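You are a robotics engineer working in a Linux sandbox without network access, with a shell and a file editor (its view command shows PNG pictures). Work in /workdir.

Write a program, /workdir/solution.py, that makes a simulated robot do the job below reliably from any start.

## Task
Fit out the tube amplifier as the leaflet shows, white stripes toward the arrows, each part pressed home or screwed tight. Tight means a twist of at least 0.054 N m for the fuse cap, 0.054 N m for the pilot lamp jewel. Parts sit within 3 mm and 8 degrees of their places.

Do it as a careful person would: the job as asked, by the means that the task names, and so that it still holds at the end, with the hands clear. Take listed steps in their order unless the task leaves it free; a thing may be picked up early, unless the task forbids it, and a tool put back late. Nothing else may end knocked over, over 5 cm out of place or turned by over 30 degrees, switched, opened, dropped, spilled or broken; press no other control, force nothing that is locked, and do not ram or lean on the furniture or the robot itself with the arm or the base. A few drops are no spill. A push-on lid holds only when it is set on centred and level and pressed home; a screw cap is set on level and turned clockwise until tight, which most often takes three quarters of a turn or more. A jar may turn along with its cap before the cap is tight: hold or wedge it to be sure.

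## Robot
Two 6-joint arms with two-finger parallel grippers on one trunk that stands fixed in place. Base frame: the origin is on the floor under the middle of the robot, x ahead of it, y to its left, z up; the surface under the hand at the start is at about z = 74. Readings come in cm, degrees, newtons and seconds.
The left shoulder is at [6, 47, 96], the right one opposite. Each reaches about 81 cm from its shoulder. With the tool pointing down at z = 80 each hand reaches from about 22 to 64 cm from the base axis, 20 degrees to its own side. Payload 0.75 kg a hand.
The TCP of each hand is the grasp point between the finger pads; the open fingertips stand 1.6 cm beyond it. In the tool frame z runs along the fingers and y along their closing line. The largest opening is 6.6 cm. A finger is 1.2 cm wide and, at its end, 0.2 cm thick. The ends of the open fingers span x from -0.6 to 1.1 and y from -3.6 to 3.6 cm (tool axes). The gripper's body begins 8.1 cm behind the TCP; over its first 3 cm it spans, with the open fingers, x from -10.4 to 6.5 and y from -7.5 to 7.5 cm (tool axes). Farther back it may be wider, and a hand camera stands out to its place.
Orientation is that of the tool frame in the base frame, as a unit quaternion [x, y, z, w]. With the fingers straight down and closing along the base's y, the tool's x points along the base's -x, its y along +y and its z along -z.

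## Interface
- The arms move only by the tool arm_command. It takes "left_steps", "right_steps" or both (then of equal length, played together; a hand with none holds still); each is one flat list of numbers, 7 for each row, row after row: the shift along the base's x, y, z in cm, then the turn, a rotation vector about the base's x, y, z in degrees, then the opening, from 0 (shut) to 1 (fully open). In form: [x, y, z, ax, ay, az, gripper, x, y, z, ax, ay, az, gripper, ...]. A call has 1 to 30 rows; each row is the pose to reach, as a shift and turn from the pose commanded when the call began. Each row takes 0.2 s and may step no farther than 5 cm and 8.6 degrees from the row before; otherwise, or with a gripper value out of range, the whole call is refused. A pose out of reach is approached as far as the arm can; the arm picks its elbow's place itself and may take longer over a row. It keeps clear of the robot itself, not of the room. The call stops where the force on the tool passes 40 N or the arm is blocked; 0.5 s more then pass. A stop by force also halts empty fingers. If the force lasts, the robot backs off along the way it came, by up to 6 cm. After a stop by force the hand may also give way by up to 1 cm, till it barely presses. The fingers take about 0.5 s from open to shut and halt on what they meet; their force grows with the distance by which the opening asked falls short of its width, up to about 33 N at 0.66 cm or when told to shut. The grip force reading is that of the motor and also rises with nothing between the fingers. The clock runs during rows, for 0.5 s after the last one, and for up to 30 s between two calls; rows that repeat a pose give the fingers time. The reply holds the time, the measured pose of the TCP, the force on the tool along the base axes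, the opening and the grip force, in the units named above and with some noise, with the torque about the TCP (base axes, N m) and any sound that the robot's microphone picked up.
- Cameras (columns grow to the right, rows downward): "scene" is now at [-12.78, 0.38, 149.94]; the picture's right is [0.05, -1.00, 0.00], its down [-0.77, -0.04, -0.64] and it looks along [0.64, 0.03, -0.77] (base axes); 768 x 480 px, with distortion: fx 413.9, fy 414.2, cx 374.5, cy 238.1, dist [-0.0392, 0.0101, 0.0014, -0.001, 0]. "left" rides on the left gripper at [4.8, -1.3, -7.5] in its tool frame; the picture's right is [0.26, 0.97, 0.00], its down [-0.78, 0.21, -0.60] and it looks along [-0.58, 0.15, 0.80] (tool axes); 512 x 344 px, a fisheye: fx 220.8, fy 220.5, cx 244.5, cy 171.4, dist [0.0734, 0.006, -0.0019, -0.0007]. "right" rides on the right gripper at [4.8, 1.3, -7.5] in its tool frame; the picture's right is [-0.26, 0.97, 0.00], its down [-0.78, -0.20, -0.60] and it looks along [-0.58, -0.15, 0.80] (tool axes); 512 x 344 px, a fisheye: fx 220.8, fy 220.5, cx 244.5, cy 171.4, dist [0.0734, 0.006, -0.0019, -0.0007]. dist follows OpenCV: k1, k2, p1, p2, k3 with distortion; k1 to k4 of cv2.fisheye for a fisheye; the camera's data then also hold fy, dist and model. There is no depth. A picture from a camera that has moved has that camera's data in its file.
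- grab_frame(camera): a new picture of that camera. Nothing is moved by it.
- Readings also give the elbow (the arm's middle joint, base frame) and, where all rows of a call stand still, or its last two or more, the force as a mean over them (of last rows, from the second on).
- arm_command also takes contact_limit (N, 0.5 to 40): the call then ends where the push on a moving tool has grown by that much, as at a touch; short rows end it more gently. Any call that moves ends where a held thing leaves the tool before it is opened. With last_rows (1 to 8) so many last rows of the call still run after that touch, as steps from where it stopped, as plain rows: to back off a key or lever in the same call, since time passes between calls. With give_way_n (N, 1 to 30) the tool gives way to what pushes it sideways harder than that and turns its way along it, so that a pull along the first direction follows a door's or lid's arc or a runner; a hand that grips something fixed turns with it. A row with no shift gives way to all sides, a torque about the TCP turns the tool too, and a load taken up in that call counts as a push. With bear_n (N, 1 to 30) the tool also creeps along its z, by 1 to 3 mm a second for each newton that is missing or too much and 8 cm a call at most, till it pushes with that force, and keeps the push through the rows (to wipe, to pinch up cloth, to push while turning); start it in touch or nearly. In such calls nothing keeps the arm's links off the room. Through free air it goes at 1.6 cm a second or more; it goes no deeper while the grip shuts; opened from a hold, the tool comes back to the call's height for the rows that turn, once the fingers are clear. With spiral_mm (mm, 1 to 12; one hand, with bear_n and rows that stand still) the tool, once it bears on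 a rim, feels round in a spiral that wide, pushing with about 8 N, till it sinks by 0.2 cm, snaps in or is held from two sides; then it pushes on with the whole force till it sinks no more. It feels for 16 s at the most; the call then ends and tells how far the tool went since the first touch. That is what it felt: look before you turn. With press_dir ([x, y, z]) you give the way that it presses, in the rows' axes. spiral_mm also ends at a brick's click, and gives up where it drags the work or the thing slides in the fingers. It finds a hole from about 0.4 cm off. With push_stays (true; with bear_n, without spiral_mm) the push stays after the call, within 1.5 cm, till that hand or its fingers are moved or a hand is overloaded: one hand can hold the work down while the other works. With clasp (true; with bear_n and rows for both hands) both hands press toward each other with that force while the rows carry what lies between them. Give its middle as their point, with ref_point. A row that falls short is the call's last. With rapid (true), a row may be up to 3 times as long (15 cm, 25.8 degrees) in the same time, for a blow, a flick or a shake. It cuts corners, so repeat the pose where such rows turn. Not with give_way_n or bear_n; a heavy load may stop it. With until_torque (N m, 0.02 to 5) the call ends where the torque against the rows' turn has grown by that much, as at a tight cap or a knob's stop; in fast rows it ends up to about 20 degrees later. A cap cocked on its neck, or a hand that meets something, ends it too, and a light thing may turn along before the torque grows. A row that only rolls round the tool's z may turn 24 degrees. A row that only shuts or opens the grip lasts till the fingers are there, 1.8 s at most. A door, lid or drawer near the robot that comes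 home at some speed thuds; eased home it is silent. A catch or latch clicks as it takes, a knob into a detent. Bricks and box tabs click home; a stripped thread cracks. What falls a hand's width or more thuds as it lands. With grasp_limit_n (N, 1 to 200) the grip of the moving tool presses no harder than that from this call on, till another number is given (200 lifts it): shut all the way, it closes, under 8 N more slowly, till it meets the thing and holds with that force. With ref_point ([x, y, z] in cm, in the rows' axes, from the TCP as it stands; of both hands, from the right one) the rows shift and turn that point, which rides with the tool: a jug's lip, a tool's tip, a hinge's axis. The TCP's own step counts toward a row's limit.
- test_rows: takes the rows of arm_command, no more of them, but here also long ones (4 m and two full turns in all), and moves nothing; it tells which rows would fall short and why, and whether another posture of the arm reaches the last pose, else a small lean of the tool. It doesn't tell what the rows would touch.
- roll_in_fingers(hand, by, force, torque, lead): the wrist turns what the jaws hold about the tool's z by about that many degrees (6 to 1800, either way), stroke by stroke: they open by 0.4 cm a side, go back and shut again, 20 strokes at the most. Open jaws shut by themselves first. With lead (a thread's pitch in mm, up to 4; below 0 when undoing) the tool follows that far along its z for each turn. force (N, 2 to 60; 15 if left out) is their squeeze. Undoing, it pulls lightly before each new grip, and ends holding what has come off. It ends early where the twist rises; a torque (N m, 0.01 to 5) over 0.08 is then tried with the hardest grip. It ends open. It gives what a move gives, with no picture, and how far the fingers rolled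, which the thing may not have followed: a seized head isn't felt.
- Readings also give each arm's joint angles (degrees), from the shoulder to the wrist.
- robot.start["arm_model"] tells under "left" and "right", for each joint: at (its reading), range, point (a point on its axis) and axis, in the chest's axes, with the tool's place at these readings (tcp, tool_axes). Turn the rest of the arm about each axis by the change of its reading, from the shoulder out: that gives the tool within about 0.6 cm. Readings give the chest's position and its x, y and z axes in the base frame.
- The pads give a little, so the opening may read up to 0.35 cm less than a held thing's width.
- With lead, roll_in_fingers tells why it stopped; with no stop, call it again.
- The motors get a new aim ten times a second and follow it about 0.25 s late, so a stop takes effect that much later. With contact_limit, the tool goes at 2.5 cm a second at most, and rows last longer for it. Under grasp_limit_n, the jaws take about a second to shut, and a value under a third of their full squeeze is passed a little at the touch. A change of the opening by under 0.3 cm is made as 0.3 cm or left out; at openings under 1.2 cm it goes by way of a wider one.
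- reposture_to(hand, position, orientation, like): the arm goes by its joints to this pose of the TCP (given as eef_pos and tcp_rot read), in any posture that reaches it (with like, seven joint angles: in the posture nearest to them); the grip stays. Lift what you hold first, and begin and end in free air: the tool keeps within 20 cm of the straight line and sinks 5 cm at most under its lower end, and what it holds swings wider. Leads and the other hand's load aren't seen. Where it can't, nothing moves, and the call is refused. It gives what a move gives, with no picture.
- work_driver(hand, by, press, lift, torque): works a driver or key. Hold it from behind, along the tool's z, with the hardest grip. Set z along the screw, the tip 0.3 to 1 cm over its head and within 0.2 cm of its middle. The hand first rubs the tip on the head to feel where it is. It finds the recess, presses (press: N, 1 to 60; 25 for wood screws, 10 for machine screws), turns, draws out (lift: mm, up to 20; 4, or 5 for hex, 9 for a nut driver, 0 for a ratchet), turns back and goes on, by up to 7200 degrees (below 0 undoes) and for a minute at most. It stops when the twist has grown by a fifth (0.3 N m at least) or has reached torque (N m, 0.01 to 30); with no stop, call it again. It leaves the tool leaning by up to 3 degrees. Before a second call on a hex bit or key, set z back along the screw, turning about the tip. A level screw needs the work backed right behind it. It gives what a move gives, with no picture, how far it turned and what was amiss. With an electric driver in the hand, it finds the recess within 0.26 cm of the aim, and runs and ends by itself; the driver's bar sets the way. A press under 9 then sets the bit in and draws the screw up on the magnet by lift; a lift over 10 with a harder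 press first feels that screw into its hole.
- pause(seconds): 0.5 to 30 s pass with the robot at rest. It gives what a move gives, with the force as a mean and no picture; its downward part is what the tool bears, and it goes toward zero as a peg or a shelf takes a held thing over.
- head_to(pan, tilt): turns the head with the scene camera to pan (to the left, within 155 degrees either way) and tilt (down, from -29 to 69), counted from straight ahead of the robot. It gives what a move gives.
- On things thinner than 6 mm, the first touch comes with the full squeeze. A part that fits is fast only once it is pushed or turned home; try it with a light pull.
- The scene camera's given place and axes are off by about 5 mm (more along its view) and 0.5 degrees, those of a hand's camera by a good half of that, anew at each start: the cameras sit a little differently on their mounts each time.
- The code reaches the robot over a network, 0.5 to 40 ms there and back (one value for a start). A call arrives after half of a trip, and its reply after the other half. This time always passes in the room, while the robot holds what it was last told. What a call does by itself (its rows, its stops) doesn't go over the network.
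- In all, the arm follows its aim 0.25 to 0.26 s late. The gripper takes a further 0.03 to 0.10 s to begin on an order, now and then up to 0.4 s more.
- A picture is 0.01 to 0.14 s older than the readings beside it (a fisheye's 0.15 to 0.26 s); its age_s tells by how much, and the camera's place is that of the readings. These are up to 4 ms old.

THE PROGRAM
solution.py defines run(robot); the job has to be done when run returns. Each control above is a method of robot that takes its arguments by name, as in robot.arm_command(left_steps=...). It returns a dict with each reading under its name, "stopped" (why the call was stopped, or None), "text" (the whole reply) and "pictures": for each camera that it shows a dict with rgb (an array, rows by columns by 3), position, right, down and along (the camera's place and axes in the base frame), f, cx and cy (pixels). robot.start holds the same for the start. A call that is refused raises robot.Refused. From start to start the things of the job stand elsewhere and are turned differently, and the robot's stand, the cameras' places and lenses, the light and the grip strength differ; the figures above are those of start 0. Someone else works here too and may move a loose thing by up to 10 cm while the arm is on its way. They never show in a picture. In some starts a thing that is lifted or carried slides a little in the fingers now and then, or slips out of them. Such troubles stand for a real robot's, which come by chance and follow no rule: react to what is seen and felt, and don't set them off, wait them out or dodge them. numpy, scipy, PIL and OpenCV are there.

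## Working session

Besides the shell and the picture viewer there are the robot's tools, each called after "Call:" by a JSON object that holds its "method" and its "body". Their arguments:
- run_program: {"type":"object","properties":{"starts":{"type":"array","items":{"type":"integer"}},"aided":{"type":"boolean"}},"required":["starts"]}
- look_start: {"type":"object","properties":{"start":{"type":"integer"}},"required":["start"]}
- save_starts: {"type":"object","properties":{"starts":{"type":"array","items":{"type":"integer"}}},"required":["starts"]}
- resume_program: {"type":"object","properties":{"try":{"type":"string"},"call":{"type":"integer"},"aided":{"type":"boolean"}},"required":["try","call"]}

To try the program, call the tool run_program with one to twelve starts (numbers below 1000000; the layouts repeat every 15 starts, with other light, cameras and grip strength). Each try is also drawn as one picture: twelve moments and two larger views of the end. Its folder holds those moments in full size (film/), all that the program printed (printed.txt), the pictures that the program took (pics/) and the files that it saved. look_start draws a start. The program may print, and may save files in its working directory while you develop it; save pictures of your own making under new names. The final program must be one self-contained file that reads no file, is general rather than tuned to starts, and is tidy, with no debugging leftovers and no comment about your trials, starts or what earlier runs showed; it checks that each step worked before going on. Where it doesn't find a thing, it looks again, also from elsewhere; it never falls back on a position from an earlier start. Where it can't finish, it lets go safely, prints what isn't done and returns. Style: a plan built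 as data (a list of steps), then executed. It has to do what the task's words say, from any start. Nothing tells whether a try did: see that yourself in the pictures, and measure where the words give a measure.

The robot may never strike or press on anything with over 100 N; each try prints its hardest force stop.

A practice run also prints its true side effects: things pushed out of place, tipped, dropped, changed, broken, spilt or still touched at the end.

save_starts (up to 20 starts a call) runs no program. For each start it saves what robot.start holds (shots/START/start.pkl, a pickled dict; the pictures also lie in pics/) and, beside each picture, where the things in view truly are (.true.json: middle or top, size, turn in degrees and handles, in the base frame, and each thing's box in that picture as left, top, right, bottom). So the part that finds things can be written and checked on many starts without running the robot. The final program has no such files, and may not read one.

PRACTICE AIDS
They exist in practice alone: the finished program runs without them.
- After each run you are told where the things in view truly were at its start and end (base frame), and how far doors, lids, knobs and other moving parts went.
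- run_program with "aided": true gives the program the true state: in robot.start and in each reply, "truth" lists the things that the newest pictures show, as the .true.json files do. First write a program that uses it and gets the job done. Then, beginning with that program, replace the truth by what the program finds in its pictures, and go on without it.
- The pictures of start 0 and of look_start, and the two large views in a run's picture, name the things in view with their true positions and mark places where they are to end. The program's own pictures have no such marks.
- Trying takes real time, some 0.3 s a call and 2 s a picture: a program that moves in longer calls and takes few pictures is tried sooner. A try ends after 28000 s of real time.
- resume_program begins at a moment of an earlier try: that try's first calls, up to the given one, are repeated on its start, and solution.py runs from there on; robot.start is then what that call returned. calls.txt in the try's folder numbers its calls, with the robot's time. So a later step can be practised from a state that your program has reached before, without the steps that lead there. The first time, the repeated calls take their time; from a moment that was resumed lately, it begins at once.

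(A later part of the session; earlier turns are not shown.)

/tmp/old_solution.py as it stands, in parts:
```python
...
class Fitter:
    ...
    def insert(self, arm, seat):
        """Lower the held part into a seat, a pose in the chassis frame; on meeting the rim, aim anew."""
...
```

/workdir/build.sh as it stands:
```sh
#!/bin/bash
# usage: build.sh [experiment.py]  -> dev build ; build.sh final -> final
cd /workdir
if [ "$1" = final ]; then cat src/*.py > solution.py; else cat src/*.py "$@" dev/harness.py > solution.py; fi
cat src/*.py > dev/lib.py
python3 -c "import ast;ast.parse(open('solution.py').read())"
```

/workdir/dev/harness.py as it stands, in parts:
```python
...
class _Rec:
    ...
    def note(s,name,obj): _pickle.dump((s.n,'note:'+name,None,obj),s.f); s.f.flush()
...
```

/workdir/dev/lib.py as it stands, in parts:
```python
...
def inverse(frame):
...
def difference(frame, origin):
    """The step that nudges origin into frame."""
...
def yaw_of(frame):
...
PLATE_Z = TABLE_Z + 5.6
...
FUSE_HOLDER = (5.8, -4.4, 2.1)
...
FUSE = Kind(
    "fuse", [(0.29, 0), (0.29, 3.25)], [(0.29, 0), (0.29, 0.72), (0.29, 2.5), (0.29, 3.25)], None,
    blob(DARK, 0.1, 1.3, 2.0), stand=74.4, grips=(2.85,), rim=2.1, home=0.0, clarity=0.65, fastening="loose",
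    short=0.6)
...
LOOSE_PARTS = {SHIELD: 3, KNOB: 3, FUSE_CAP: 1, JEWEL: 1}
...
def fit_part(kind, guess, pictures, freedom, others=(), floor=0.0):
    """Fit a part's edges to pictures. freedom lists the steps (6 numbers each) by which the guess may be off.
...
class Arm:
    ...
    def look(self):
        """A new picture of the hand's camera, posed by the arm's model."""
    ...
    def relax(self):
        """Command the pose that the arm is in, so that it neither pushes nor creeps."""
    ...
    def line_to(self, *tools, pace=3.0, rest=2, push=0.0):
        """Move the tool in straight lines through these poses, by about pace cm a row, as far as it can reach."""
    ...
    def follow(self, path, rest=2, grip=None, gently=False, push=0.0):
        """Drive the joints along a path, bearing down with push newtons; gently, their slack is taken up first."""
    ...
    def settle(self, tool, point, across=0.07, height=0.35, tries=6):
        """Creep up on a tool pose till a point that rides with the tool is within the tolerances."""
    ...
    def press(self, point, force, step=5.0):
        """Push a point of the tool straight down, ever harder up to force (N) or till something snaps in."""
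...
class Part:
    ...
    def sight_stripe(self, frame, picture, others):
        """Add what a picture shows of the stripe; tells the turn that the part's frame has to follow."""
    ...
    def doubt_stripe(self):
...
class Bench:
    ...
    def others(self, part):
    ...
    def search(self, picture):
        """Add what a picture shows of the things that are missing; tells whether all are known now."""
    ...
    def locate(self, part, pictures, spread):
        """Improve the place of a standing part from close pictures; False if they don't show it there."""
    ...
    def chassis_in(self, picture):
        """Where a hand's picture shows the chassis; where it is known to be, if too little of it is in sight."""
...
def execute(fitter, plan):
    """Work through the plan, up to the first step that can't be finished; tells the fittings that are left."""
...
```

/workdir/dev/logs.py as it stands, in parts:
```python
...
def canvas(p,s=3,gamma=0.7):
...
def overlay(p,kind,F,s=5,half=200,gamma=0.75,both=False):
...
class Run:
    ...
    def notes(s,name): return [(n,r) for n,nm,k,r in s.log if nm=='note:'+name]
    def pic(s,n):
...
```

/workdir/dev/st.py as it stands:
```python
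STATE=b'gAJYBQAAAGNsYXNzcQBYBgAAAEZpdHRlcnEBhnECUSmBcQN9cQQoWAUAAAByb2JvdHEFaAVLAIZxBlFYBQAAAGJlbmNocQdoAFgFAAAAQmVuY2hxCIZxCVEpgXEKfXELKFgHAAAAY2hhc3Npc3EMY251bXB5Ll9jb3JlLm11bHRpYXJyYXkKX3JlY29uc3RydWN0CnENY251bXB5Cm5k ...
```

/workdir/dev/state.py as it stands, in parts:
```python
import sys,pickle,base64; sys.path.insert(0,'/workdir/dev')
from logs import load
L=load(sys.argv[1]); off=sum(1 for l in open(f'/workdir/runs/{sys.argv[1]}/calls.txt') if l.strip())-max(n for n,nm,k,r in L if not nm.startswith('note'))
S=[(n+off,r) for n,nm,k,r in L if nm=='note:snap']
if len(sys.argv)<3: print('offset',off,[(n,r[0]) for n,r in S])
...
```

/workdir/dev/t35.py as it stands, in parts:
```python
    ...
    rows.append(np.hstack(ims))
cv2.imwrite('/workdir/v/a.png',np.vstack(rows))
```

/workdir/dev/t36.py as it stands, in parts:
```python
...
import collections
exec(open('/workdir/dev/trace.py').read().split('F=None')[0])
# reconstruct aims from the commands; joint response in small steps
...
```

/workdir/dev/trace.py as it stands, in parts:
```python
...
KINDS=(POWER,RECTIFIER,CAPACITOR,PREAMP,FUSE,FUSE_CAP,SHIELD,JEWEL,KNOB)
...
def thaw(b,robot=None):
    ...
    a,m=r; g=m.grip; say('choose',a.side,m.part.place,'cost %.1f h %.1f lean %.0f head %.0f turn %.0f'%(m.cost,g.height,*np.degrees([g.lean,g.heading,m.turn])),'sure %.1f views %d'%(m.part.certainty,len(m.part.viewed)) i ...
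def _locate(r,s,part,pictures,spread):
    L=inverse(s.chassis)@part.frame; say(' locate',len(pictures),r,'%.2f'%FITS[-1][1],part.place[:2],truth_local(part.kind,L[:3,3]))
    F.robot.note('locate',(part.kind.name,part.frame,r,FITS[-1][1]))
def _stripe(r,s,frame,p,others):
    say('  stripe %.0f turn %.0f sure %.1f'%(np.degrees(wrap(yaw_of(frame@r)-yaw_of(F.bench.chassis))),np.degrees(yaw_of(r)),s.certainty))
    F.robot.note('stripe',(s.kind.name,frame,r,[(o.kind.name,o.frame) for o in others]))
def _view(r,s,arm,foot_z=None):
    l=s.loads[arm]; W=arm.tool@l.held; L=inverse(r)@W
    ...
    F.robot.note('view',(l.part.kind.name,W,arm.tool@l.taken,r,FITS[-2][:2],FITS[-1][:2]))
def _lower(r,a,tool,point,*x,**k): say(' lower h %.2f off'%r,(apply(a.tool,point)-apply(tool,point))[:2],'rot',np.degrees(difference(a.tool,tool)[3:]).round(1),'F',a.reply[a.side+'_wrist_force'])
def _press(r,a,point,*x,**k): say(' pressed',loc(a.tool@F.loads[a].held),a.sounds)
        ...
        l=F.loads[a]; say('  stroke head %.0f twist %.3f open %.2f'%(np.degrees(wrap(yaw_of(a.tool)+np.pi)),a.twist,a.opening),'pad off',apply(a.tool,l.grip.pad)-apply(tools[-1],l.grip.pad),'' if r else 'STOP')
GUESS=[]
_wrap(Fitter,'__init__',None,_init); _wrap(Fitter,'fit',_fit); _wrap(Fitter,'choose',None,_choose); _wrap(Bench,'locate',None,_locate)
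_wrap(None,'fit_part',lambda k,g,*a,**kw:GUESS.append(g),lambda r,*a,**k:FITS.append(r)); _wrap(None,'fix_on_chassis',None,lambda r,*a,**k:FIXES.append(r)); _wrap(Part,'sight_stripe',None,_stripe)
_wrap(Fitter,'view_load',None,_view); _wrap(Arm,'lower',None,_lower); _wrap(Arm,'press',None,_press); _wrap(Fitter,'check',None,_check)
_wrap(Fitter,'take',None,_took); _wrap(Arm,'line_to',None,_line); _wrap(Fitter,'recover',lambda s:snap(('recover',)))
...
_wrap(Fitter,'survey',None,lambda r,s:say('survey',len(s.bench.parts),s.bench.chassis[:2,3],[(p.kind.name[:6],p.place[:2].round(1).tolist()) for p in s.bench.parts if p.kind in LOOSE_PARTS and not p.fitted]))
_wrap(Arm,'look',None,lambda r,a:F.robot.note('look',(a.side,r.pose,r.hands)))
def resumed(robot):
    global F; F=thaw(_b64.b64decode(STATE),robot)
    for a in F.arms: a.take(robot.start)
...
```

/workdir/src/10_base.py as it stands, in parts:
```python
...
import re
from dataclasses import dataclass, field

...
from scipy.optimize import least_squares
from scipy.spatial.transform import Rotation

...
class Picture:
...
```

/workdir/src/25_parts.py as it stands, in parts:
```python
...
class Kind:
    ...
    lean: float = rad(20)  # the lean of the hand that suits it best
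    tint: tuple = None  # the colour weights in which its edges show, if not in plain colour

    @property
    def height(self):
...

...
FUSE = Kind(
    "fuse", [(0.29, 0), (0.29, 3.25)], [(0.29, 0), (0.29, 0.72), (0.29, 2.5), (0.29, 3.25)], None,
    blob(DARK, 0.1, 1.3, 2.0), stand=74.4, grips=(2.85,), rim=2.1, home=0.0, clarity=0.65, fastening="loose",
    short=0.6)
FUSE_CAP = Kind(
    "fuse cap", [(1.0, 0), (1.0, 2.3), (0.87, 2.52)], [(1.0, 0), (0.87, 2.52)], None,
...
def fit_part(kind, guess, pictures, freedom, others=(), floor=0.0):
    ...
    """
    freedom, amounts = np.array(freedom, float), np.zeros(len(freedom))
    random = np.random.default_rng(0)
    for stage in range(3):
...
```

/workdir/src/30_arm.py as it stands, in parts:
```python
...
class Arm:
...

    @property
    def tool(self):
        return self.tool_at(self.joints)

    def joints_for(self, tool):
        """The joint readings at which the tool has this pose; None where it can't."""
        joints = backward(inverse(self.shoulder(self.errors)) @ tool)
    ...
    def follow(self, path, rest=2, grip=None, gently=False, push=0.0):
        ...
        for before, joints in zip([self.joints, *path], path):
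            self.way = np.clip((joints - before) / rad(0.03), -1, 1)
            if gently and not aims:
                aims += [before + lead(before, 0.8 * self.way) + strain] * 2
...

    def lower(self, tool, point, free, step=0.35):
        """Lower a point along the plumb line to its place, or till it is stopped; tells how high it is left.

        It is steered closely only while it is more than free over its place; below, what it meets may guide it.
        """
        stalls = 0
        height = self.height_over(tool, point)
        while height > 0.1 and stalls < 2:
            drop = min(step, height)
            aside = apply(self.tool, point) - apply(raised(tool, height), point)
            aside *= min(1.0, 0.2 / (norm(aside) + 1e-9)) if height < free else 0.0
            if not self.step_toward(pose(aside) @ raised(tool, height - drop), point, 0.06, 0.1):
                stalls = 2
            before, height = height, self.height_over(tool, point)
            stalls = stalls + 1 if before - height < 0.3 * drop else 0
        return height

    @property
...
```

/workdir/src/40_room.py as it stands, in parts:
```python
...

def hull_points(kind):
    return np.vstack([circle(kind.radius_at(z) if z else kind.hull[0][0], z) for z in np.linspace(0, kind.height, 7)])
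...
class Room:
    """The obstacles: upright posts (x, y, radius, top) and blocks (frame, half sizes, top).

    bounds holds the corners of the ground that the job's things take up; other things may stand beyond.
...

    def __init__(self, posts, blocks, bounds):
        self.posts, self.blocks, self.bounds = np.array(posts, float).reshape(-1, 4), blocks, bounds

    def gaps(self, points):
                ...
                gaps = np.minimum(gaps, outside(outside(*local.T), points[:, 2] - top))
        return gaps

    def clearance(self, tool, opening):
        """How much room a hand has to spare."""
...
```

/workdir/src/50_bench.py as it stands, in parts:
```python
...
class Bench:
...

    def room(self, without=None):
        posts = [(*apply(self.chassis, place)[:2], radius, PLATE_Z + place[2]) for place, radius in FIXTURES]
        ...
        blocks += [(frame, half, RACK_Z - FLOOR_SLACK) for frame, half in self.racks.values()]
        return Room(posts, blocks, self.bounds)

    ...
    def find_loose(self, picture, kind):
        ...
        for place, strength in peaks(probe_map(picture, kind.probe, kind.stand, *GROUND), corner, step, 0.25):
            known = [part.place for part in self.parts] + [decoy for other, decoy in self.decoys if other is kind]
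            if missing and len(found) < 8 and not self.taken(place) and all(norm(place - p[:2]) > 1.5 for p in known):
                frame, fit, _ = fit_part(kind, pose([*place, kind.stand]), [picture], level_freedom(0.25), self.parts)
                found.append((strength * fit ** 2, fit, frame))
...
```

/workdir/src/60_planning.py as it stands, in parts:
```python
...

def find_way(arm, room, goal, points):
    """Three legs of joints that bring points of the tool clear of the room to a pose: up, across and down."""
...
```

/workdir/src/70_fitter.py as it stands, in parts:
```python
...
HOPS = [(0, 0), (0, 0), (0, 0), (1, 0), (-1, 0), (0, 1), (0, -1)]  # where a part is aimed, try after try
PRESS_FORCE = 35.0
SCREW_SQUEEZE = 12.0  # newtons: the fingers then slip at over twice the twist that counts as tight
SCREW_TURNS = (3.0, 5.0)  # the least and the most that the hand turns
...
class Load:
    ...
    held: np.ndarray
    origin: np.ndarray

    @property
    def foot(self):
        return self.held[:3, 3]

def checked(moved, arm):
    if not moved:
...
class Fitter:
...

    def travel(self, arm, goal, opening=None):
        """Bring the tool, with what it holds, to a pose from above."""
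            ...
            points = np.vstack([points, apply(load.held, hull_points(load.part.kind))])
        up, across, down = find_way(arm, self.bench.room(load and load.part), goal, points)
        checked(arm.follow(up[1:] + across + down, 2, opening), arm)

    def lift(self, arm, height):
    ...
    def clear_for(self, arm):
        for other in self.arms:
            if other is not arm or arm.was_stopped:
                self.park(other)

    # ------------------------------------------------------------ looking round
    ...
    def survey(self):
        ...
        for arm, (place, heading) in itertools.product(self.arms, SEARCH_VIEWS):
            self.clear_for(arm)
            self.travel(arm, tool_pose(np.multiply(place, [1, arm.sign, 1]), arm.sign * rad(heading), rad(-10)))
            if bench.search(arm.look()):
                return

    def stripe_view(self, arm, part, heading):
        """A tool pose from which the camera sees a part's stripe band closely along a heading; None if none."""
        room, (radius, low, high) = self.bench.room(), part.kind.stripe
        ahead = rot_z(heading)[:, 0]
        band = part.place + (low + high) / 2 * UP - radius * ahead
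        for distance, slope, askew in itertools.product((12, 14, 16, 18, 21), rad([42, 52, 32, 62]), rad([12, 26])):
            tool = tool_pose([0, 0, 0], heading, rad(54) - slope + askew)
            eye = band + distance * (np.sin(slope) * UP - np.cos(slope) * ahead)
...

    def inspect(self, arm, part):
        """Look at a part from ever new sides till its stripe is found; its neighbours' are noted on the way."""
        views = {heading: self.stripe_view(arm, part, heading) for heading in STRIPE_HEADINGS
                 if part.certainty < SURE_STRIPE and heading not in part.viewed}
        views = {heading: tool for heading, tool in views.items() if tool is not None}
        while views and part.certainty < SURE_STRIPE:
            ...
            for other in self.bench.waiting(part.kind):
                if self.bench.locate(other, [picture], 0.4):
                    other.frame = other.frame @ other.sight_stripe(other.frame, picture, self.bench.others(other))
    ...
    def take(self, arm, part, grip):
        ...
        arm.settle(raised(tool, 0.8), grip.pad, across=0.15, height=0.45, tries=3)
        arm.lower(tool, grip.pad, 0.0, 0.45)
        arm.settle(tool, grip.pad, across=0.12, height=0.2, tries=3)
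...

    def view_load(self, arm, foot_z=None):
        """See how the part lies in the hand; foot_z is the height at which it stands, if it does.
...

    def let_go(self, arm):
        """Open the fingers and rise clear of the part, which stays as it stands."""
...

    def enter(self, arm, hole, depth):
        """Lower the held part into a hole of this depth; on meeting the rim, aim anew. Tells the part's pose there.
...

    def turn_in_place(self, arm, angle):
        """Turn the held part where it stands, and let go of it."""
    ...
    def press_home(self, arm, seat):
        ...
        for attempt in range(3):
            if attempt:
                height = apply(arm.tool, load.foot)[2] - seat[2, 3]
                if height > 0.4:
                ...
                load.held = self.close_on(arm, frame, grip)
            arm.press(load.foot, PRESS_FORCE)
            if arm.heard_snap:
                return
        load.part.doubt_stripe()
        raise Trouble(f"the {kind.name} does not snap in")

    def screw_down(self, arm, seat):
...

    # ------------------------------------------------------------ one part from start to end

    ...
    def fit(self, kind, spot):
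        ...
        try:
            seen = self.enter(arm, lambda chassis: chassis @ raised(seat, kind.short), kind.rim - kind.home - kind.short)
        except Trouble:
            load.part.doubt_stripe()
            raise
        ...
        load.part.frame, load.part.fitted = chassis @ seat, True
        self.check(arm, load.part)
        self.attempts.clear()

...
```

```bash
cd /workdir && cp -r src /workdir/dev/src_027 && python3 - <<'E'
import re
def sub(f,a,b,cnt=1):
    t=open(f).read(); assert t.count(a)>=1,(f,a); assert cnt==0 or t.count(a)==cnt,(f,a,t.count(a)); open(f,'w').write(t.replace(a,b))
sub('src/10_base.py','from scipy.spatial.transform import Rotation','from scipy.spatial import cKDTree\nfrom scipy.spatial.transform import Rotation')
sub('src/10_base.py','from dataclasses import dataclass, field','from dataclasses import dataclass, field, replace')
# parts
sub('src/25_parts.py','''    tint: tuple = None  # the colour weights in which its edges show, if not in plain colour
''','''    tint: tuple = None  # the colour weights in which its edges show, if not in plain colour
    hole: float = 0.0  # the radius of its hole in the rack, if that shows round it
''')
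sub('src/25_parts.py','''    "fuse", [(0.29, 0), (0.29, 3.25)], [(0.29, 0), (0.29, 0.72), (0.29, 2.5), (0.29, 3.25)], None,
    blob(DARK, 0.1, 1.3, 2.0), stand=74.4, grips=(2.85,), rim=2.1, home=0.0, clarity=0.65, fastening="loose",
    short=0.6)''','''    "fuse", [(0.29, 0), (0.29, 3.25)], [(0.29, 0), (0.29, 0.72), (0.29, 2.5), (0.29, 3.25)],
    [[(0.29, 0), (0.29, 0.72)], [(0.29, 2.5), (0.29, 3.25)]],
    blob(DARK, 0.1, 1.3, 2.0), stand=74.4, grips=(2.85,), rim=2.1, home=0.0, clarity=0.65, fastening="loose",
    short=0.6, hole=0.39)''')
sub('src/25_parts.py','''    freedom, amounts = np.array(freedom, float), np.zeros(len(freedom))
''','''    if kind.hole and floor == RACK_Z:
        kind = replace(kind, rings=kind.rings + [(kind.hole, floor - kind.stand + 0.01)])
    freedom, amounts = np.array(freedom, float), np.zeros(len(freedom))
''')
# arm
sub('src/30_arm.py','''            self.way = np.clip((joints - before) / rad(0.03), -1, 1)
''','''            if np.any(joints != before):
                self.way = np.clip((joints - before) / rad(0.03), -1, 1)
''')
sub('src/30_arm.py','''        It is steered closely only while it is more than free over its place; below, what it meets may guide it.
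        """
        stalls = 0
        height = self.height_over(tool, point)
        while height > 0.1 and stalls < 2:
            drop = min(step, height)
            aside = apply(self.tool, point) - apply(raised(tool, height), point)
            aside *= min(1.0, 0.2 / (norm(aside) + 1e-9)) if height < free else 0.0
            if not self.step_toward(pose(aside) @ raised(tool, height - drop), point, 0.06, 0.1):
                stalls = 2
            before, height = height, self.height_over(tool, point)
            stalls = stalls + 1 if before - height < 0.3 * drop else 0
        return height
''','''        It is steered closely down to a rim at that height over its place; below, what it meets may guide it.
        """
        stalls, height = 0, self.height_over(tool, point)
        while height > 0.1 and stalls < 2:
            drop, aside = min(step, height), self.aside_of(tool, point)
            aside *= min(1.0, 0.2 / (norm(aside) + 1e-9)) if height < rim - 0.1 else 0.0
            if not self.step_toward(pose(aside) @ raised(tool, height - drop), point, 0.06, 0.1):
                return self.height_over(tool, point)
            before, height = height, self.height_over(tool, point)
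            on_rim = rim > 0 and abs(height - rim) < 0.25 and norm(self.aside_of(tool, point)) > 0.14
            stalls = stalls + 1 + on_rim if before - height < 0.3 * drop else 0
        return height
''')
sub('src/30_arm.py','def lower(self, tool, point, free, step=0.35):','''def aside_of(self, tool, point):
        return (apply(self.tool, point) - apply(tool, point)) * [1, 1, 0]

    def lower(self, tool, point, rim=0.0, step=0.35):''')
sub('src/30_arm.py','''    def joints_for(self, tool):''','''    @property
    def elbow(self):
        waist, shoulder = (self.joints + self.errors[:6])[:2]
        return apply(self.shoulder(self.errors), rot_z(waist) @ rot_y(shoulder) @ UPPER_ARM)

    def joints_for(self, tool):''')
# room
sub('src/40_room.py','''def hull_points(kind):''','''def arm_points(arm):
    """Points on an arm's forearm and on its hand behind the fingers, and on where these get by a short rise or dip."""
    forearm = np.linspace(arm.elbow, apply(arm.tool, [0, 0, -HAND]), 11)[:, None] + box_points([-2] * 3, [2] * 3, 5)
    points = np.vstack([apply(arm.tool, HAND_BODY), *forearm])
    return np.vstack([points + rise * UP for rise in (-4, 0, 3, 6)])


def hull_points(kind):''')
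sub('src/40_room.py','''    """The obstacles: upright posts (x, y, radius, top) and blocks (frame, half sizes, top).
''','''    """The obstacles: upright posts (x, y, radius, top), blocks (frame, half sizes, top) and perhaps an arm.
''')
sub('src/40_room.py','''    def __init__(self, posts, blocks, bounds):
        self.posts, self.blocks, self.bounds = np.array(posts, float).reshape(-1, 4), blocks, bounds
''','''    def __init__(self, posts, blocks, bounds, arm=None):
        self.posts, self.blocks, self.bounds = np.array(posts, float).reshape(-1, 4), blocks, bounds
        self.arm = arm and cKDTree(arm_points(arm))
''')
sub('src/40_room.py','''        return gaps

''','''        if self.arm:
            gaps = np.minimum(gaps, self.arm.query(points, distance_upper_bound=6)[0] - 1.2)
        return gaps

''')
sub('src/50_bench.py','def room(self, without=None):','def room(self, without=None, arm=None):')
sub('src/50_bench.py','return Room(posts, blocks, self.bounds)','return Room(posts, blocks, self.bounds, arm)')
sub('src/50_bench.py','''            known = [part.place for part in self.parts] + [decoy for other, decoy in self.decoys if other is kind]
            if missing and len(found) < 8 and not self.taken(place) and all(norm(place - p[:2]) > 1.5 for p in known):
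''','''            known = self.taken(place) or any(norm(place - part.place[:2]) < 1.5 for part in self.parts)
            misled = sum(other is kind and norm(place - decoy[:2]) < 1.5 for other, decoy in self.decoys)
            if missing and len(found) < 8 and not known and misled < 2:
''')
t=open('src/60_planning.py').read()
t=t[:t.index('def find_way')]+'''def crossing(arm, start, end, tuck):
    """Joints from start to end, with the arm tucked in on the way, and how far the hand has come at each."""
    shares = np.linspace(0, 1, 13)
    path = start + np.outer(shares, end - start) + tuck * np.outer(np.sin(np.pi * shares), [0, -1, 1.3, 0, -0.3, 0])
    corners = np.array([apply(arm.tool_at(joints), [(-6, 0, -9), (0, 5, 1), (0, -5, 1)]) for joints in path])
    gone = np.r_[0, np.cumsum(norm(np.diff(corners, axis=0), axis=2).max(axis=1) + 1e-6)]
    marks = np.linspace(0, gone[-1], 1 + 3 * (1 + int(gone[-1] / 3.5)))
    return np.array([np.interp(marks, gone, angles) for angles in path.T]).T, marks


def find_way(arm, room, goal, points):
    """Joints that bring points of the tool clear of the room to a pose: up, across and down."""
    start, best = arm.tool, (-np.inf, None)
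    for tuck, rise in itertools.product(rad([0, 12, 24]), range(0, 31, 2)):
        level = max(start[2, 3], goal[2, 3]) + rise
        up, down = plumb_line(arm, start, level) or [arm.joints], plumb_line(arm, goal, level)[::-1]
        if not down:
            raise Trouble(f"the {arm.side} arm can't reach there")
        across, gone = crossing(arm, up[-1], down[0], tuck)
        spare = np.inf
        for joints, gap in zip(across, np.minimum(2.6, 0.8 + 0.45 * np.minimum(gone, gone[-1] - gone))):
            placed = apply(arm.tool_at(joints), points)
            spare = min(spare, room.gaps(placed).min() - gap, 1.5 - room.trespass(placed) if gap > 2 else np.inf)
            if spare < best[0]:
                break
        way = up[1:] + up[-1:] + list(across[3:-1:3]) + down[:1] + down
        if spare >= 0:
            return way
        best = max(best, (spare, way), key=lambda entry: entry[0])
    if best[0] < -1.0:
        raise Trouble(f"there is no free way for the {arm.side} arm")
    return best[1]


def vantage(arm, room, target, heading, distances, slopes):
    """A tool pose, well clear of the room, from which the camera sees a point along a heading; None if none."""
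    for distance, slope, askew in itertools.product(distances, rad(slopes), rad([12, 26])):
        tool = tool_pose([0, 0, 0], heading, rad(54) - slope + askew)
        eye = target + distance * (np.sin(slope) * UP - np.cos(slope) * rot_z(heading)[:, 0])
        tool[:3, 3] = eye - tool[:3, :3] @ arm.camera_in_tool()[:3, 3]
        if (room.gaps(np.linspace(target, eye, 20)[2:]).min() > 0.2
                and awkwardness(arm, room, raised(tool, -1), FULL_OPENING, 6) < 8
                and all(room.clearance(raised(tool, rise), FULL_OPENING) > 0.7 for rise in (-1, 5, 10, 15))):
            return tool
    return None


'''
open('src/60_planning.py','w').write(t)
E
cat dev/t7.py | head -60; grep -n "hidden_by\|behind_fingers" src/*.py
```

```text
from t5 import *
import pickle,sys
B=pickle.load(open('/workdir/dev/benches.pkl','rb'))
for r,(b,arms) in B.items():
    t0=time.time(); out=[]
    for kind,spot in [f for st in PLAN for f in st]:
        seat=b.chassis@pose([*spot[:2],kind.home]); ps=b.waiting(kind); a=arms['left' if ps[0].place[1]>5 else 'right']
        S=grip_costs(a,b.room(),kind,raised(seat,kind.short)[:3,3]); P={p:grip_costs(a,b.room(p),kind,p.place) for p in ps}; txt=''
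        if kind.fastening=='screw': S=with_strokes(S)
        for k in range(4):
            m=min((plan_move(p,P[p],S,seat) for p in ps),key=lambda m:m.cost)
            if not m.in_place or m.cost==np.inf: break
            m.part.frame=m.part.frame@pose(turn=rot_z(m.turn)); txt+='T%d '%np.degrees(m.turn)
        if kind.fastening=='screw':
            g=Grip(kind,m.grip.height,m.grip.lean,m.grip.heading+m.turn); txt+='[%d..%d]'%tuple(np.degrees(wrap(g.heading+stroke_end(a,b.room(m.part),g,seat[:3,3]+.09*UP,w))) for w in(1,-1))
        if m.cost>2 or txt: out.append('%s:%s%.1f/l%d'%(kind.name[:2]+kind.name[-1],txt,m.cost,round(np.degrees(m.grip.lean))))
        m.part.frame=seat; m.part.fitted=True
    print(int(r[-2:])%15,'%.0fs'%(time.time()-t0),' '.join(out),flush=True)
src/20_chassis.py:87:    hidden = hidden_by(picture, apply(picture.pose @ inverse(guess), [place for _, place in MARKS]), others)
src/25_parts.py:184:def behind_fingers(picture, points, tool, opening):
src/25_parts.py:234:                    & ~hidden_by(picture, pieces, others))
src/25_parts.py:296:    seen = (picture.inside(pixels) & ~hidden_by(picture, points, others)
src/25_parts.py:324:def hidden_by(picture, points, others):
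src/25_parts.py:328:        hidden |= behind_fingers(picture, points, tool, opening)
```

```bash
cd /workdir && python3 - <<'E'
import re,glob,collections,numpy as np
np.set_printoptions(precision=2,suppress=True,linewidth=200)
S=collections.defaultdict(list)
for d in sorted(glob.glob('runs/027_start*')):
    t=open(d+'/printed.txt').read()
    for b in t.split('===== ')[1:]:
        name=b.split(' (')[0]
        m=re.search(r'choose.*\n.*locate 1 True (\S+).*\n.*locate 1 True (\S+).*\n.*locate 2 True (\S+)',b)
        if m: S[name,'loc1'].append(float(m[1])); S[name,'loc2'].append(float(m[2]))
        for m in re.finditer(r'view None fits (\S+)',b): S[name,'view'].append(float(m[1]))
        m=re.search(r'END fit (\S+) \[(.*?)\] tilt (\S+)',b)
        if m: v=np.array(m[2].split(),float); S[name,'end'].append(float(m[1])); S[name,'endz'].append(v[2]); S[name,'endxy'].append(np.hypot(*v[:2]))
for k,v in S.items(): print(k,len(v),np.percentile(v,[0,10,50,90,100]))
E
```

```text
('power tube', 'loc1') 31 [0.44 0.46 0.53 0.6  0.61]
('power tube', 'loc2') 31 [0.35 0.45 0.51 0.6  0.64]
('power tube', 'view') 62 [0.42 0.46 0.52 0.58 0.65]
('power tube', 'end') 31 [0.42 0.45 0.51 0.55 0.61]
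('power tube', 'endz') 31 [-0.13 -0.08  0.12  0.3   0.41]
('power tube', 'endxy') 31 [0.01 0.02 0.04 0.05 0.07]
('rectifier', 'loc1') 8 [0.48 0.52 0.55 0.6  0.61]
('rectifier', 'loc2') 8 [0.5  0.5  0.53 0.58 0.59]
('rectifier', 'view') 16 [0.47 0.48 0.53 0.56 0.58]
('rectifier', 'end') 8 [0.45 0.47 0.52 0.54 0.57]
('rectifier', 'endz') 8 [0.14 0.15 0.2  0.27 0.3 ]
('rectifier', 'endxy') 8 [0.   0.   0.02 0.04 0.04]
('capacitor', 'loc1') 17 [0.64 0.68 0.77 0.79 0.81]
('capacitor', 'loc2') 17 [0.56 0.6  0.67 0.72 0.78]
('capacitor', 'view') 36 [0.53 0.58 0.66 0.71 0.79]
('capacitor', 'end') 16 [0.54 0.62 0.67 0.76 0.77]
('capacitor', 'endz') 16 [0.14 0.16 0.2  0.35 0.43]
('capacitor', 'endxy') 16 [0.01 0.02 0.06 0.07 0.09]
('fuse', 'loc1') 8 [0.47 0.49 0.55 0.67 0.75]
('fuse', 'loc2') 8 [0.38 0.44 0.54 0.6  0.61]
('fuse', 'view') 16 [0.3  0.36 0.56 0.68 0.8 ]
('fuse', 'end') 8 [0.15 0.16 0.32 0.39 0.41]
('fuse', 'endz') 8 [-0.15 -0.14 -0.03  0.11  0.26]
('fuse', 'endxy') 8 [0.01 0.01 0.03 0.04 0.04]
('preamp tube', 'loc1') 24 [0.55 0.61 0.67 0.73 0.77]
('preamp tube', 'loc2') 24 [0.51 0.58 0.68 0.75 0.78]
('preamp tube', 'view') 48 [0.34 0.43 0.49 0.56 0.63]
('preamp tube', 'end') 24 [0.48 0.5  0.56 0.62 0.65]
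('preamp tube', 'endz') 24 [-0.01  0.02  0.06  0.13  0.18]
('preamp tube', 'endxy') 24 [0.   0.01 0.04 0.06 0.06]
('fuse cap', 'loc1') 8 [0.57 0.62 0.68 0.71 0.73]
('fuse cap', 'loc2') 8 [0.59 0.62 0.66 0.74 0.75]
('fuse cap', 'view') 16 [0.52 0.57 0.71 0.77 0.79]
('fuse cap', 'end') 8 [0.42 0.48 0.53 0.57 0.57]
('fuse cap', 'endz') 8 [-0.04 -0.03 -0.01  0.04  0.05]
('fuse cap', 'endxy') 8 [0.   0.01 0.02 0.03 0.03]
('shield', 'loc1') 24 [0.49 0.55 0.59 0.66 0.69]
('shield', 'loc2') 24 [0.41 0.52 0.6  0.7  0.74]
('shield', 'view') 48 [0.65 0.7  0.75 0.79 0.82]
('shield', 'end') 24 [0.65 0.66 0.69 0.74 0.78]
('shield', 'endz') 24 [0.01 0.03 0.07 0.09 0.12]
('shield', 'endxy') 24 [0.06 0.07 0.09 0.1  0.11]
('jewel', 'loc1') 8 [0.74 0.75 0.79 0.86 0.87]
('jewel', 'loc2') 8 [0.54 0.54 0.59 0.67 0.68]
('jewel', 'view') 16 [0.46 0.48 0.57 0.68 0.77]
('jewel', 'end') 8 [0.69 0.73 0.8  0.86 0.87]
('jewel', 'endz') 8 [0.04 0.04 0.1  0.11 0.11]
('jewel', 'endxy') 8 [0.01 0.02 0.02 0.03 0.03]
('knob', 'loc1') 24 [0.55 0.65 0.75 0.83 0.87]
('knob', 'loc2') 24 [0.54 0.6  0.71 0.81 0.82]
('knob', 'view') 48 [0.45 0.5  0.59 0.7  0.76]
('knob', 'end') 24 [0.63 0.69 0.76 0.8  0.84]
('knob', 'endz') 24 [-0.05 -0.04 -0.03  0.01  0.05]
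('knob', 'endxy') 24 [0.01 0.01 0.01 0.02 0.03]
```

```bash
cd /workdir && python3 - <<'E'
def sub(f,a,b,cnt=1):
    t=open(f).read(); assert t.count(a)>=1,(f,a); assert cnt==0 or t.count(a)==cnt,(f,a,t.count(a)); open(f,'w').write(t.replace(a,b))
def between(f,a,b,new):
    t=open(f).read(); i=t.index(a); j=t.index(b,i); open(f,'w').write(t[:i]+new+t[j:])
F='src/70_fitter.py'
sub(F,'''    origin: np.ndarray

''','''    origin: np.ndarray
    watched: bool = False  # whether the other hand stands by to look at it

''')
sub(F,'''    def travel(self, arm, goal, opening=None):''','''    def other(self, arm):
        return self.arms[arm is self.arms[0]]

    def travel(self, arm, goal, opening=None):''')
sub(F,'''        up, across, down = find_way(arm, self.bench.room(load and load.part), goal, points)
        checked(arm.follow(up[1:] + across + down, 2, opening), arm)
''','''        room = self.bench.room(load and load.part, self.other(arm))
        checked(arm.follow(find_way(arm, room, goal, points), 2, opening), arm)
''')
sub(F,'''        for other in self.arms:
            if other is not arm or arm.was_stopped:
                self.park(other)
''','''        self.park(self.other(arm))
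        if arm in self.loads:
            self.loads[arm].watched = False
        elif arm.was_stopped:
            self.park(arm)
''')
between(F,'    def stripe_view','    def inspect','')
sub(F,'''        views = {heading: self.stripe_view(arm, part, heading) for heading in STRIPE_HEADINGS
                 if part.certainty < SURE_STRIPE and heading not in part.viewed}
''','''        room, (radius, low, high) = self.bench.room(), part.kind.stripe
        views = {heading: vantage(arm, room, part.place + rot_z(heading) @ [-radius - 0.1, 0, (low + high) / 2],
                                  heading, (12, 14, 16, 18, 21), (42, 52, 32, 62))
                 for heading in STRIPE_HEADINGS if part.certainty < SURE_STRIPE and heading not in part.viewed}
''')
sub(F,'''                if self.bench.locate(other, [picture], 0.4):''','''                if self.bench.locate(other, [picture], 0.3):''')
sub(F,'arm.lower(tool, grip.pad, 0.0, 0.45)','arm.lower(tool, grip.pad, step=0.45)')
between(F,'    def view_load','    def let_go','''    def side_look(self, arm):
        """A picture of the held part by the other hand, across the holding hand's view; None if it can't get one."""
        load, helper = self.loads[arm], self.other(arm)
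        if not load.watched:
            room, foot = self.bench.room(load.part, arm), apply(arm.tool, load.foot)
            sideways = yaw_of(arm.tool) + rad([90, -90, 70, -70, 110, -110, 50, -50, 130, -130])
            views = (vantage(helper, room, foot, heading, (15, 17, 20), (35, 25, 45))
                     for heading in sideways if helper.sign * np.sin(heading) < 0.3)
            tool = next((view for view in views if view is not None), None)
            if tool is None:
                return None
            self.travel(helper, tool, FULL_OPENING)
            load.watched = True
        picture = helper.look()
        picture.hands.append((arm.tool, arm.opening))
        return picture

    def fit_load(self, arm, pictures, slide, tilt):
        """The held part's pose, if it may have slid (cm) and tilted (degrees) so much, and how well that fits."""
        load, across = self.loads[arm], arm.tool[:3, 1]
        guess = arm.tool @ load.taken
        axis = guess[:3, 2]
        ahead, pivot = np.cross(across, axis), -load.grip.height * axis
        freedom = ([np.r_[shift, 0, 0, 0] for shift in (0.1 * across, slide * ahead, slide * axis)]
                   + [np.r_[np.cross(turn, pivot), turn] for turn in (rad(tilt) * across, rad(0.7) * ahead)])
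        return fit_part(load.part.kind, guess, pictures, freedom, self.bench.others(load.part))[:2]

    def view_load(self, arm, in_doubt=False):
        """See how the part lies in the hand, from two sides if in doubt. Tells where the chassis is seen."""
        load, pictures = self.loads[arm], [arm.look()]
        kind, chassis = load.part.kind, self.bench.chassis_in(pictures[0])
        (frame, score), (slid, slid_score) = (self.fit_load(arm, pictures, *play) for play in (FIRM, SLID))
        side = self.side_look(arm) if in_doubt or slid_score > score + 0.08 else None
        if side is not None:
            side.pose = chassis @ inverse(self.bench.chassis_in(side)) @ side.pose
            (frame, score), (slid, slid_score) = (self.fit_load(arm, pictures + [side], *play) for play in (FIRM, SLID))
        if slid_score > score + (0.08 if side is None else 0.02):
            frame, score, load.taken = slid, slid_score, inverse(arm.tool) @ slid
        if score < 0.22:
            raise Trouble(f"the {kind.name} is not to be seen in the hand")
        load.held = inverse(arm.tool) @ frame
        if kind.stripe:
            turn = load.part.sight_stripe(frame, pictures[0], self.bench.others(load.part))
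            load.taken, load.held, load.origin = load.taken @ turn, load.held @ turn, load.origin @ turn
        return chassis

''')
between(F,'    def enter','    def turn_in_place','''    def enter(self, arm, hole, depth, push=0.0):
        """Lower the held part into a hole of this depth, helped by a push (N); on meeting the rim, aim anew.

        hole gives the part's pose in it from where the chassis is seen. Tells that pose.
        """
        load, chassis = self.loads[arm], self.bench.chassis
        kind = load.part.kind

        def aim():
            tool = hole(chassis) @ inverse(load.held)
            if arm.joints_for(tool) is None or self.bench.room(load.part).clearance(tool, load.grip.width) < -0.3:
                raise Trouble(f"the {kind.name} can't be set in with this grip")
            return tool

        for _ in range(3):
            self.clear_for(arm)
            self.travel(arm, raised(aim(), depth + 2.5))
            chassis = self.view_load(arm)
            if norm(difference(aim(), arm.tool)[3:]) < rad(12):
                break
        for count, hop in enumerate(HOPS):
            checked(arm.line_to(raised(aim(), depth + 1.6), pace=0.5), arm)
            arm.settle(raised(aim(), depth + 1.3), load.foot, across=0.2, tries=2)
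            chassis = self.view_load(arm, in_doubt=count > 0 or kind is FUSE)
            tool = pose(0.13 * rot_z(load.grip.heading) @ [*hop, 0]) @ aim()
            if norm(difference(tool, arm.tool)[3:]) > rad(2):
                checked(arm.line_to(raised(tool, depth + 1.6), pace=0.5), arm)
            arm.settle(raised(tool, depth + 0.9), load.foot, tries=8)
            height = arm.lower(tool, load.foot, depth, max(0.35, depth / 10))
            if push and 0.52 * depth < height < depth + 0.1 and norm(arm.aside_of(tool, load.foot)) < 0.25:
                arm.press(load.foot, push)
                height = arm.height_over(tool, load.foot)
            if height < 0.52 * depth and norm(arm.aside_of(tool, load.foot)) < 0.6:
                return hole(chassis)
            arm.relax()
            self.lift(arm, depth + 1.0 - height)
        raise Trouble(f"the {kind.name} does not find its seat")

    def put_back(self, arm):
        """Stand the held part where it came from."""
        load = self.loads[arm]
        depth = RACK_Z - load.part.kind.stand
        self.clear_for(arm)
        if load.part.kind in LOOSE_PARTS:
            self.travel(arm, raised(load.origin, 2) @ inverse(load.held))
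            arm.lower(raised(load.origin, -0.2) @ inverse(load.held), load.foot)
        elif norm(apply(arm.tool, load.foot) - load.origin[:3, 3]) < 0.5 * depth:
            arm.lower(load.origin @ inverse(load.held), load.foot, depth)
        else:
            self.enter(arm, lambda _: load.origin, depth)
        arm.relax()
        self.let_go(arm)
        load.part.frame[2, 3] = load.part.kind.stand

''')
sub(F,'''PRESS_FORCE = 35.0
''','''FIRM, SLID = (0.08, 0.8), (0.45, 6.0)  # how far a part may have slid (cm) and tilted (degrees) in the fingers
COAXING_FORCE, PRESS_FORCE = 15.0, 35.0
''')
between(F,'    def check','    # ------------------------------------------------------------ one part','''    def is_seated(self, arm, part):
        """Whether a hand that has just let go of a part sees it in its seat."""
        picture = arm.look()
        seat = self.bench.chassis_in(picture) @ inverse(self.bench.chassis) @ part.frame
        freedom = np.diag([0.04, 0.04, 0.2, rad(1), rad(1), 0])[:5]
        floor = PLATE_Z + part.kind.rim if part.kind is FUSE else 0.0
        return fit_part(part.kind, seat, [picture], freedom, self.bench.others(part), floor)[1] > 0.3

    def check(self, arm, part):
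        """See that a part sits in its seat; if the first look leaves doubt, look again from higher up."""
        for _ in range(3):
            if self.is_seated(arm, part):
                return
            self.lift(arm, 1.5)
        self.bench.parts.remove(part)
        raise Trouble(f"the {part.kind.name} is not to be seen in its seat")

''')
sub(F,'''            seen = self.enter(arm, lambda chassis: chassis @ raised(seat, kind.short), kind.rim - kind.home - kind.short)
''','''            seen = self.enter(arm, lambda chassis: chassis @ raised(seat, kind.short),
                              kind.rim - kind.home - kind.short, COAXING_FORCE * (kind.fastening == "snap"))
''')
sub(F,'''        self.check(arm, load.part)
''','''        self.clear_for(arm)
        self.check(arm, load.part)
''')
sub(F,'''            if attempt:
                height = apply''','''            if arm.heard_snap:
                return
            if attempt:
                height = apply''')
sub(F,'''            arm.press(load.foot, PRESS_FORCE)
            if arm.heard_snap:
                return
        load.part.doubt_stripe()
        raise Trouble(f"the {kind.name} does not snap in")
''','''            arm.press(load.foot, PRESS_FORCE)
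        if not arm.heard_snap:
            load.part.doubt_stripe()
            raise Trouble(f"the {kind.name} does not snap in")
''')
sub('src/40_room.py','self.arm = arm and cKDTree(arm_points(arm))','self.arm = None if arm is None else cKDTree(arm_points(arm))')
sub('src/40_room.py','if self.arm:','if self.arm is not None:')
# tracer
T='dev/trace.py'
between(T,'def _view','def _lower','''def _view(r,s,arm,in_doubt=False):
    l=s.loads[arm]; W=arm.tool@l.held; L=inverse(r)@W; k=len(FITS)-s.nfits; fs=FITS[-k:]
    say(' view',None,'fits',' '.join('%.2f'%f[1] for f in fs[-2:]),'moved',W[:3,3]-apply(arm.tool,s.first[:3,3]),'own %.2f %.2f'%(fs[0][1],fs[1][1]) if k>2 else '','marks',[f and f.marks for f in FIXES[-k//2:]],'at',loc(W,r),truth_local(l.part.kind,L[:3,3]))
    F.robot.note('view',(l.part.kind.name,W,arm.tool@l.taken,r,FITS[-2][:2],FITS[-1][:2]))
    F.robot.note('view2',(l.part.kind.name,[(p.n,p.pose,p.hands) for p in PICS[-1]],GUESS[-1],[f[:2] for f in fs],[(o.kind.name,o.frame) for o in s.bench.others(l.part)]))
''')
sub(T,"_wrap(Fitter,'view_load',None,_view)","_wrap(Fitter,'view_load',lambda s,*a,**k:setattr(s,'nfits',len(FITS)),_view)")
sub(T,"GUESS=[]","GUESS=[]; PICS=[None]")
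sub(T,"lambda k,g,*a,**kw:GUESS.append(g)","lambda k,g,p,*a,**kw:(GUESS.append(g),PICS.__setitem__(0,p))")
sub(T,"_wrap(Fitter,'check',None,_check)","_wrap(Fitter,'is_seated',None,_check)")
sub(T,"lambda r,a:F.robot.note('look',(a.side,r.pose,r.hands))","lambda r,a:(setattr(r,'n',F.robot.n),F.robot.note('look',(a.side,r.pose,r.hands)))")
sub(T,"def _locate(r,s,part,pictures,spread):\n","def _locate(r,s,part,pictures,spread):\n    if spread==0.3: return\n")
sub(T,"    say('  stripe %.0f","    if s in [l.part for l in F.loads.values()]: say('  stripe %.0f")
E
cat dev/sum.py; cat > dev/e30.py <<'E'

def _run0(robot):
    f=resumed(robot); left=execute(f,[[(FUSE,FUSE_HOLDER)]]); print(left)
    for a in f.arms: f.park(a)
run=_run0
E
for s in 60 62; do python3 dev/state.py 027_start$s | tr ',' '\n' | grep -B1 "'fit'" >/dev/null; python3 dev/state.py 027_start$s | grep -o "([0-9]*, ('fit', 'fuse',"; done
```

```text
import sys,glob,re
for d in sorted(glob.glob('/workdir/runs/%s*'%sys.argv[1])):
    out=[];cur=None
    for l in open(d+'/printed.txt'):
        l=l.rstrip(); m=re.match(r'\[(\d+)\] ===== (\S+)( cap)?',l)
        if m: cur={'k':m[2][:3]+('C' if m[3] else ''),'n':m[1],'x':'','hop':0,'press':0,'st':0}; out.append(cur); continue
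        if cur is None:
            if not l.startswith('['): print('   !',l[:150])
            continue
        if ' view ' in l and 'view None' not in l: cur['hop']+=1
        elif ' pressed' in l: cur['press']+=1
        elif ' stroke ' in l: cur['st']+=1
        elif 'TWIST' in l: cur['x']+='T'
        elif 'put back' in l: cur['x']+='B'
        elif ' END' in l:
            m=re.search(r'yaw (-?\d+) tilt (\d+)',l)
            if m and cur['k'] in('pow','rec','cap','pre') and abs(int(m[1]))>3: cur['x']+=' yaw'+m[1]
            if m and int(m[2])>3: cur['x']+=' tilt'+m[2]
        elif re.match(r'\s+\[\d+\]',l):
            m=re.search(r'stopped[^:]*: ([^;(]*)|heard: ([^|]*)',l)
            if m and m[0]!='heard: snap' and 'snap' not in m[0]: cur['x']+=' <%s %s>'%(l.split()[0],(m[1] or m[2])[:28])
        elif not l.startswith('['): cur['x']+=' !'+l[:90]
    print(d.split('/')[-1],' '.join('%s@%s%s%s%s%s;'%(c['k'],c['n'],' h%d'%c['hop'] if c['hop'] else '',' p%d'%c['press'] if c['press']>1 else '',' s%d'%c['st'] if c['st'] else '',c['x']) for c in out if c['hop'] or c['press']>1 or c['st'] or c['x']))
(291, ('fit', 'fuse',
(275, ('fit', 'fuse',
```

```bash
cd /workdir && cat > dev/state.py <<'E'
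"""state.py RUN  -> list snapshots;  state.py RUN:CALL RUN:CALL ... -> dev/st.py (picked by the arms' readings)"""
import sys,pickle,base64; sys.path.insert(0,'/workdir/dev')
from logs import load
def snaps(run):
    L=load(run); off=sum(1 for l in open(f'/workdir/runs/{run}/calls.txt') if l.strip())-max(n for n,nm,k,r in L if not nm.startswith('note'))
    return [(n+off,r,[q['left_eef_pos']+q['right_eef_pos'] for m,a,b,q in L if m<=n and not a.startswith('note') and 'left_eef_pos' in q][-1]) for n,nm,k,r in L if nm=='note:snap']
if ':' not in sys.argv[1]: print([(n,*r[0][:2]) for n,r,k in snaps(sys.argv[1])])
else:
    out=[]
    for a in sys.argv[1:]:
        run,c=a.split(':'); out.append([(k,base64.b64encode(r[1])) for n,r,k in snaps(run) if n==int(c)][-1])
    open('/workdir/dev/st.py','w').write('STATES=%r\n'%out)
E
python3 - <<'E'
t=open('/workdir/dev/trace.py').read()
t=t.replace("global F; F=thaw(_b64.b64decode(STATE),robot)","global F; F=thaw(_b64.b64decode(min(STATES,key=lambda e:norm(np.array(e[0])-np.r_[robot.start['left_eef_pos'],robot.start['right_eef_pos']]))[1]),robot)")
open('/workdir/dev/trace.py','w').write(t)
t=open('/workdir/dev/sum.py').read()
t=t.replace("'hop':0","'hop':-2").replace("if ' view ' in l and 'view None' not in l: cur['hop']+=1","if ' view ' in l: cur['hop']+=1; cur['x']+='w'*('own' in l)")
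t=t.replace("' h%d'%c['hop'] if c['hop'] else ''","' h%d'%c['hop'] if c['hop']>0 else ''").replace("if c['hop'] or","if c['hop']>0 or")
t=t.replace("            if m and int(m[2])>3","            if float(re.search(r'END fit (\\S+)',l)[1])<0.36: cur['x']+=' end'+re.search(r'END fit (\\S+)',l)[1]\n            if m and int(m[2])>3")
open('/workdir/dev/sum.py','w').write(t)
E
cat > dev/t32.py <<'E'
from logs import *
rows=[]
for a in sys.argv[1:]:
  run,n0,n1=(a.split(':')+['0','9999'])[:3]; R=Run(run)
  for n,(kn,ps,G,fs,oth) in R.notes('view2'):
    if int(n0)<=n<=int(n1) and len(ps)>1:
        k=KINDS[kn]; W=[r for m,r in R.notes('view') if m==n][0][1]; ims=[]
        for m,P,H in ps:
            p=R.pic(m); p.pose=P; p.hands=H; s=(4 if k is FUSE else 1)*(1 if not ims else 2); ims.append(overlay(p,k,W,s,150,both=True))
        ims.append(cv2.resize(canvas(p,1),(446,300))); rows.append(np.hstack(ims)); cv2.putText(rows[-1],'%s %d'%(run,n),(5,15),0,.5,(0,255,255))
cv2.imwrite('/workdir/v/a.png',np.vstack(rows))
E
python3 dev/state.py 027_start60:291 027_start62:275 027_start69:216 && ./build.sh dev/trace.py dev/st.py dev/e30.py
```

```text
(no output)
```

Call:
{"method": "resume_program", "body": {"try": "027_start60", "call": 291, "aided": true}}

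```text
start 60: the program ran to its end; ended at 531 s after 50 calls; force stops 0; side effects: none; picture: runs/028_start60/film.png
truly, at the start (base frame, cm): amplifier chassis middle [47.4, 8.9, 80.1], turned -89.0 degrees; power tube middle [66.8, 47.5, 80.2], turned -79.0 degrees; power tube middle [65.8, 41.1, 80.2], turned -134.0 degrees; power tube middle [64.9, 34.8, 80.2], turned -99.0 degrees; power tube middle [60.8, 48.3, 80.2], turned -44.0 degrees; rectifier tube middle [69.7, -23.5, 81.0], turned -112.0 degrees; plug-in capacitor middle [69.3, -16.7, 79.2], turned -57.0 degrees; plug-in capacitor middle [70.1, -29.7, 79.2], turned -137.0 degrees; preamp tube middle [59.9, 42.0, 78.3], turned -119.0 degrees; tube shield middle [28.8, 26.9, 77.1], turned -113.0 degrees; control knob middle [34.4, -13.6, 75.0], turned -103.0 degrees; preamp tube middle [58.9, 35.7, 78.3], turned -59.0 degrees; tube shield middle [46.5, 42.5, 77.1], turned -65.0 degrees; control knob middle [53.8, -27.0, 75.0], turned -65.0 degrees; preamp tube middle [53.4, 36.5, 78.3], turned -89.0 degrees; tube shield middle [42.9, 31.2, 77.1], turned -113.0 degrees
truly, at the end (base frame, cm): amplifier chassis middle [47.4, 8.9, 80.1], turned -89.0 degrees; glass fuse middle [42.9, 3.1, 81.2], turned -110.0 degrees; power tube middle [48.2, 11.8, 85.3], turned -89.0 degrees; power tube middle [48.0, 23.4, 85.3], turned -86.0 degrees; power tube middle [48.1, 17.6, 85.3], turned -89.0 degrees; power tube middle [48.3, 6.0, 85.3], turned -86.0 degrees; rectifier tube middle [48.4, 0.2, 86.0], turned -90.0 degrees; plug-in capacitor middle [43.0, -3.4, 84.3], turned -90.0 degrees; plug-in capacitor middle [48.5, -5.6, 84.3], turned -88.0 degrees; preamp tube middle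 [59.9, 42.0, 78.3], turned -119.0 degrees; tube shield middle [28.8, 26.9, 77.1], turned -113.0 degrees; control knob middle [34.4, -13.6, 75.0], turned -103.0 degrees; preamp tube middle [58.9, 35.7, 78.3], turned -59.0 degrees; tube shield middle [46.5, 42.5, 77.1], turned -65.0 degrees; control knob middle [53.8, -27.0, 75.0], turned -65.0 degrees; preamp tube middle [53.4, 36.5, 78.3], turned -89.0 degrees
[0] ===== fuse (5.8, -4.4)
[0] choose right [ 63.41 -20.36  74.4 ] cost 0.5 h 2.9 lean 24 head 24 turn 0  
[2]  locate 1 True 0.63 [ 63.73 -20.41] TRUE d [ 0.13 -0.26  0.  ] yaw 2 tilt 0
[5]  locate 1 True 0.59 [ 63.72 -20.43] TRUE d [ 0.11 -0.25  0.  ] yaw 2 tilt 0
[5]  locate 2 True 0.61 [ 63.72 -20.42] TRUE d [ 0.12 -0.26  0.  ] yaw 2 tilt 0
[8]  lower h 0.09 off [0.09 0.06] rot [ 0.2 -0.1  0.3] F [-5.5, -0.6, 3.1]
[9]  took opening 0.49 of 0.58 pad off [0.08 0.06 0.07]
[13]  view None fits 0.56 0.56 moved [-0.03  0.01 -0.01]  marks [26] at [ 5.9  -4.48  4.51] yaw 88.9 tilt [0.5 0.3] TRUE d [-0.07 -0.12 -0.01] yaw 3 tilt 0
[16]  view None fits 0.46 0.57 moved [ 0.36  0.12 -0.34]  marks [27] at [ 5.62 -4.03  3.14] yaw 89.2 tilt [ 1.5 -4.7] TRUE d [ 0.1  -0.47  0.36] yaw 3 tilt 0
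[22]  lower h 1.38 off [0.07 0.22] rot [-0.   0.5  0. ] F [-2.2, -3.9, 1.9]
[26]  view None fits 0.59 0.61 moved [ 0.33  0.12 -0.39]  marks [29] at [ 5.78 -4.4   3.67] yaw 89.1 tilt [-0.1 -0.2] TRUE d [ 0.04 -0.3   0.33] yaw 4 tilt 5
[31]  lower h 1.09 off [0.15 0.18] rot [-0.3 -0.2  0.2] F [-0.1, 0.8, 4.5]
[35]  view None fits 0.47 0.50 moved [ 0.32  0.13 -0.4 ]  marks [28] at [ 5.81 -4.51  3.7 ] yaw 89.3 tilt [0.3 0.2] TRUE d [ 0.01 -0.29  0.4 ] yaw 4 tilt 5
[45]  lower h 0.03 off [0.18 0.04] rot [-0.2  0.6 -0.4] F [3.2, 3.9, 4.2]
[48]  END fit 0.58 [-0.   -0.   -0.08] tilt 0.2 marks 28 TRUE d [-0.08 -0.2   0.  ] yaw -21 tilt 0
[]
real time 60, cpu 2, calls 50
```

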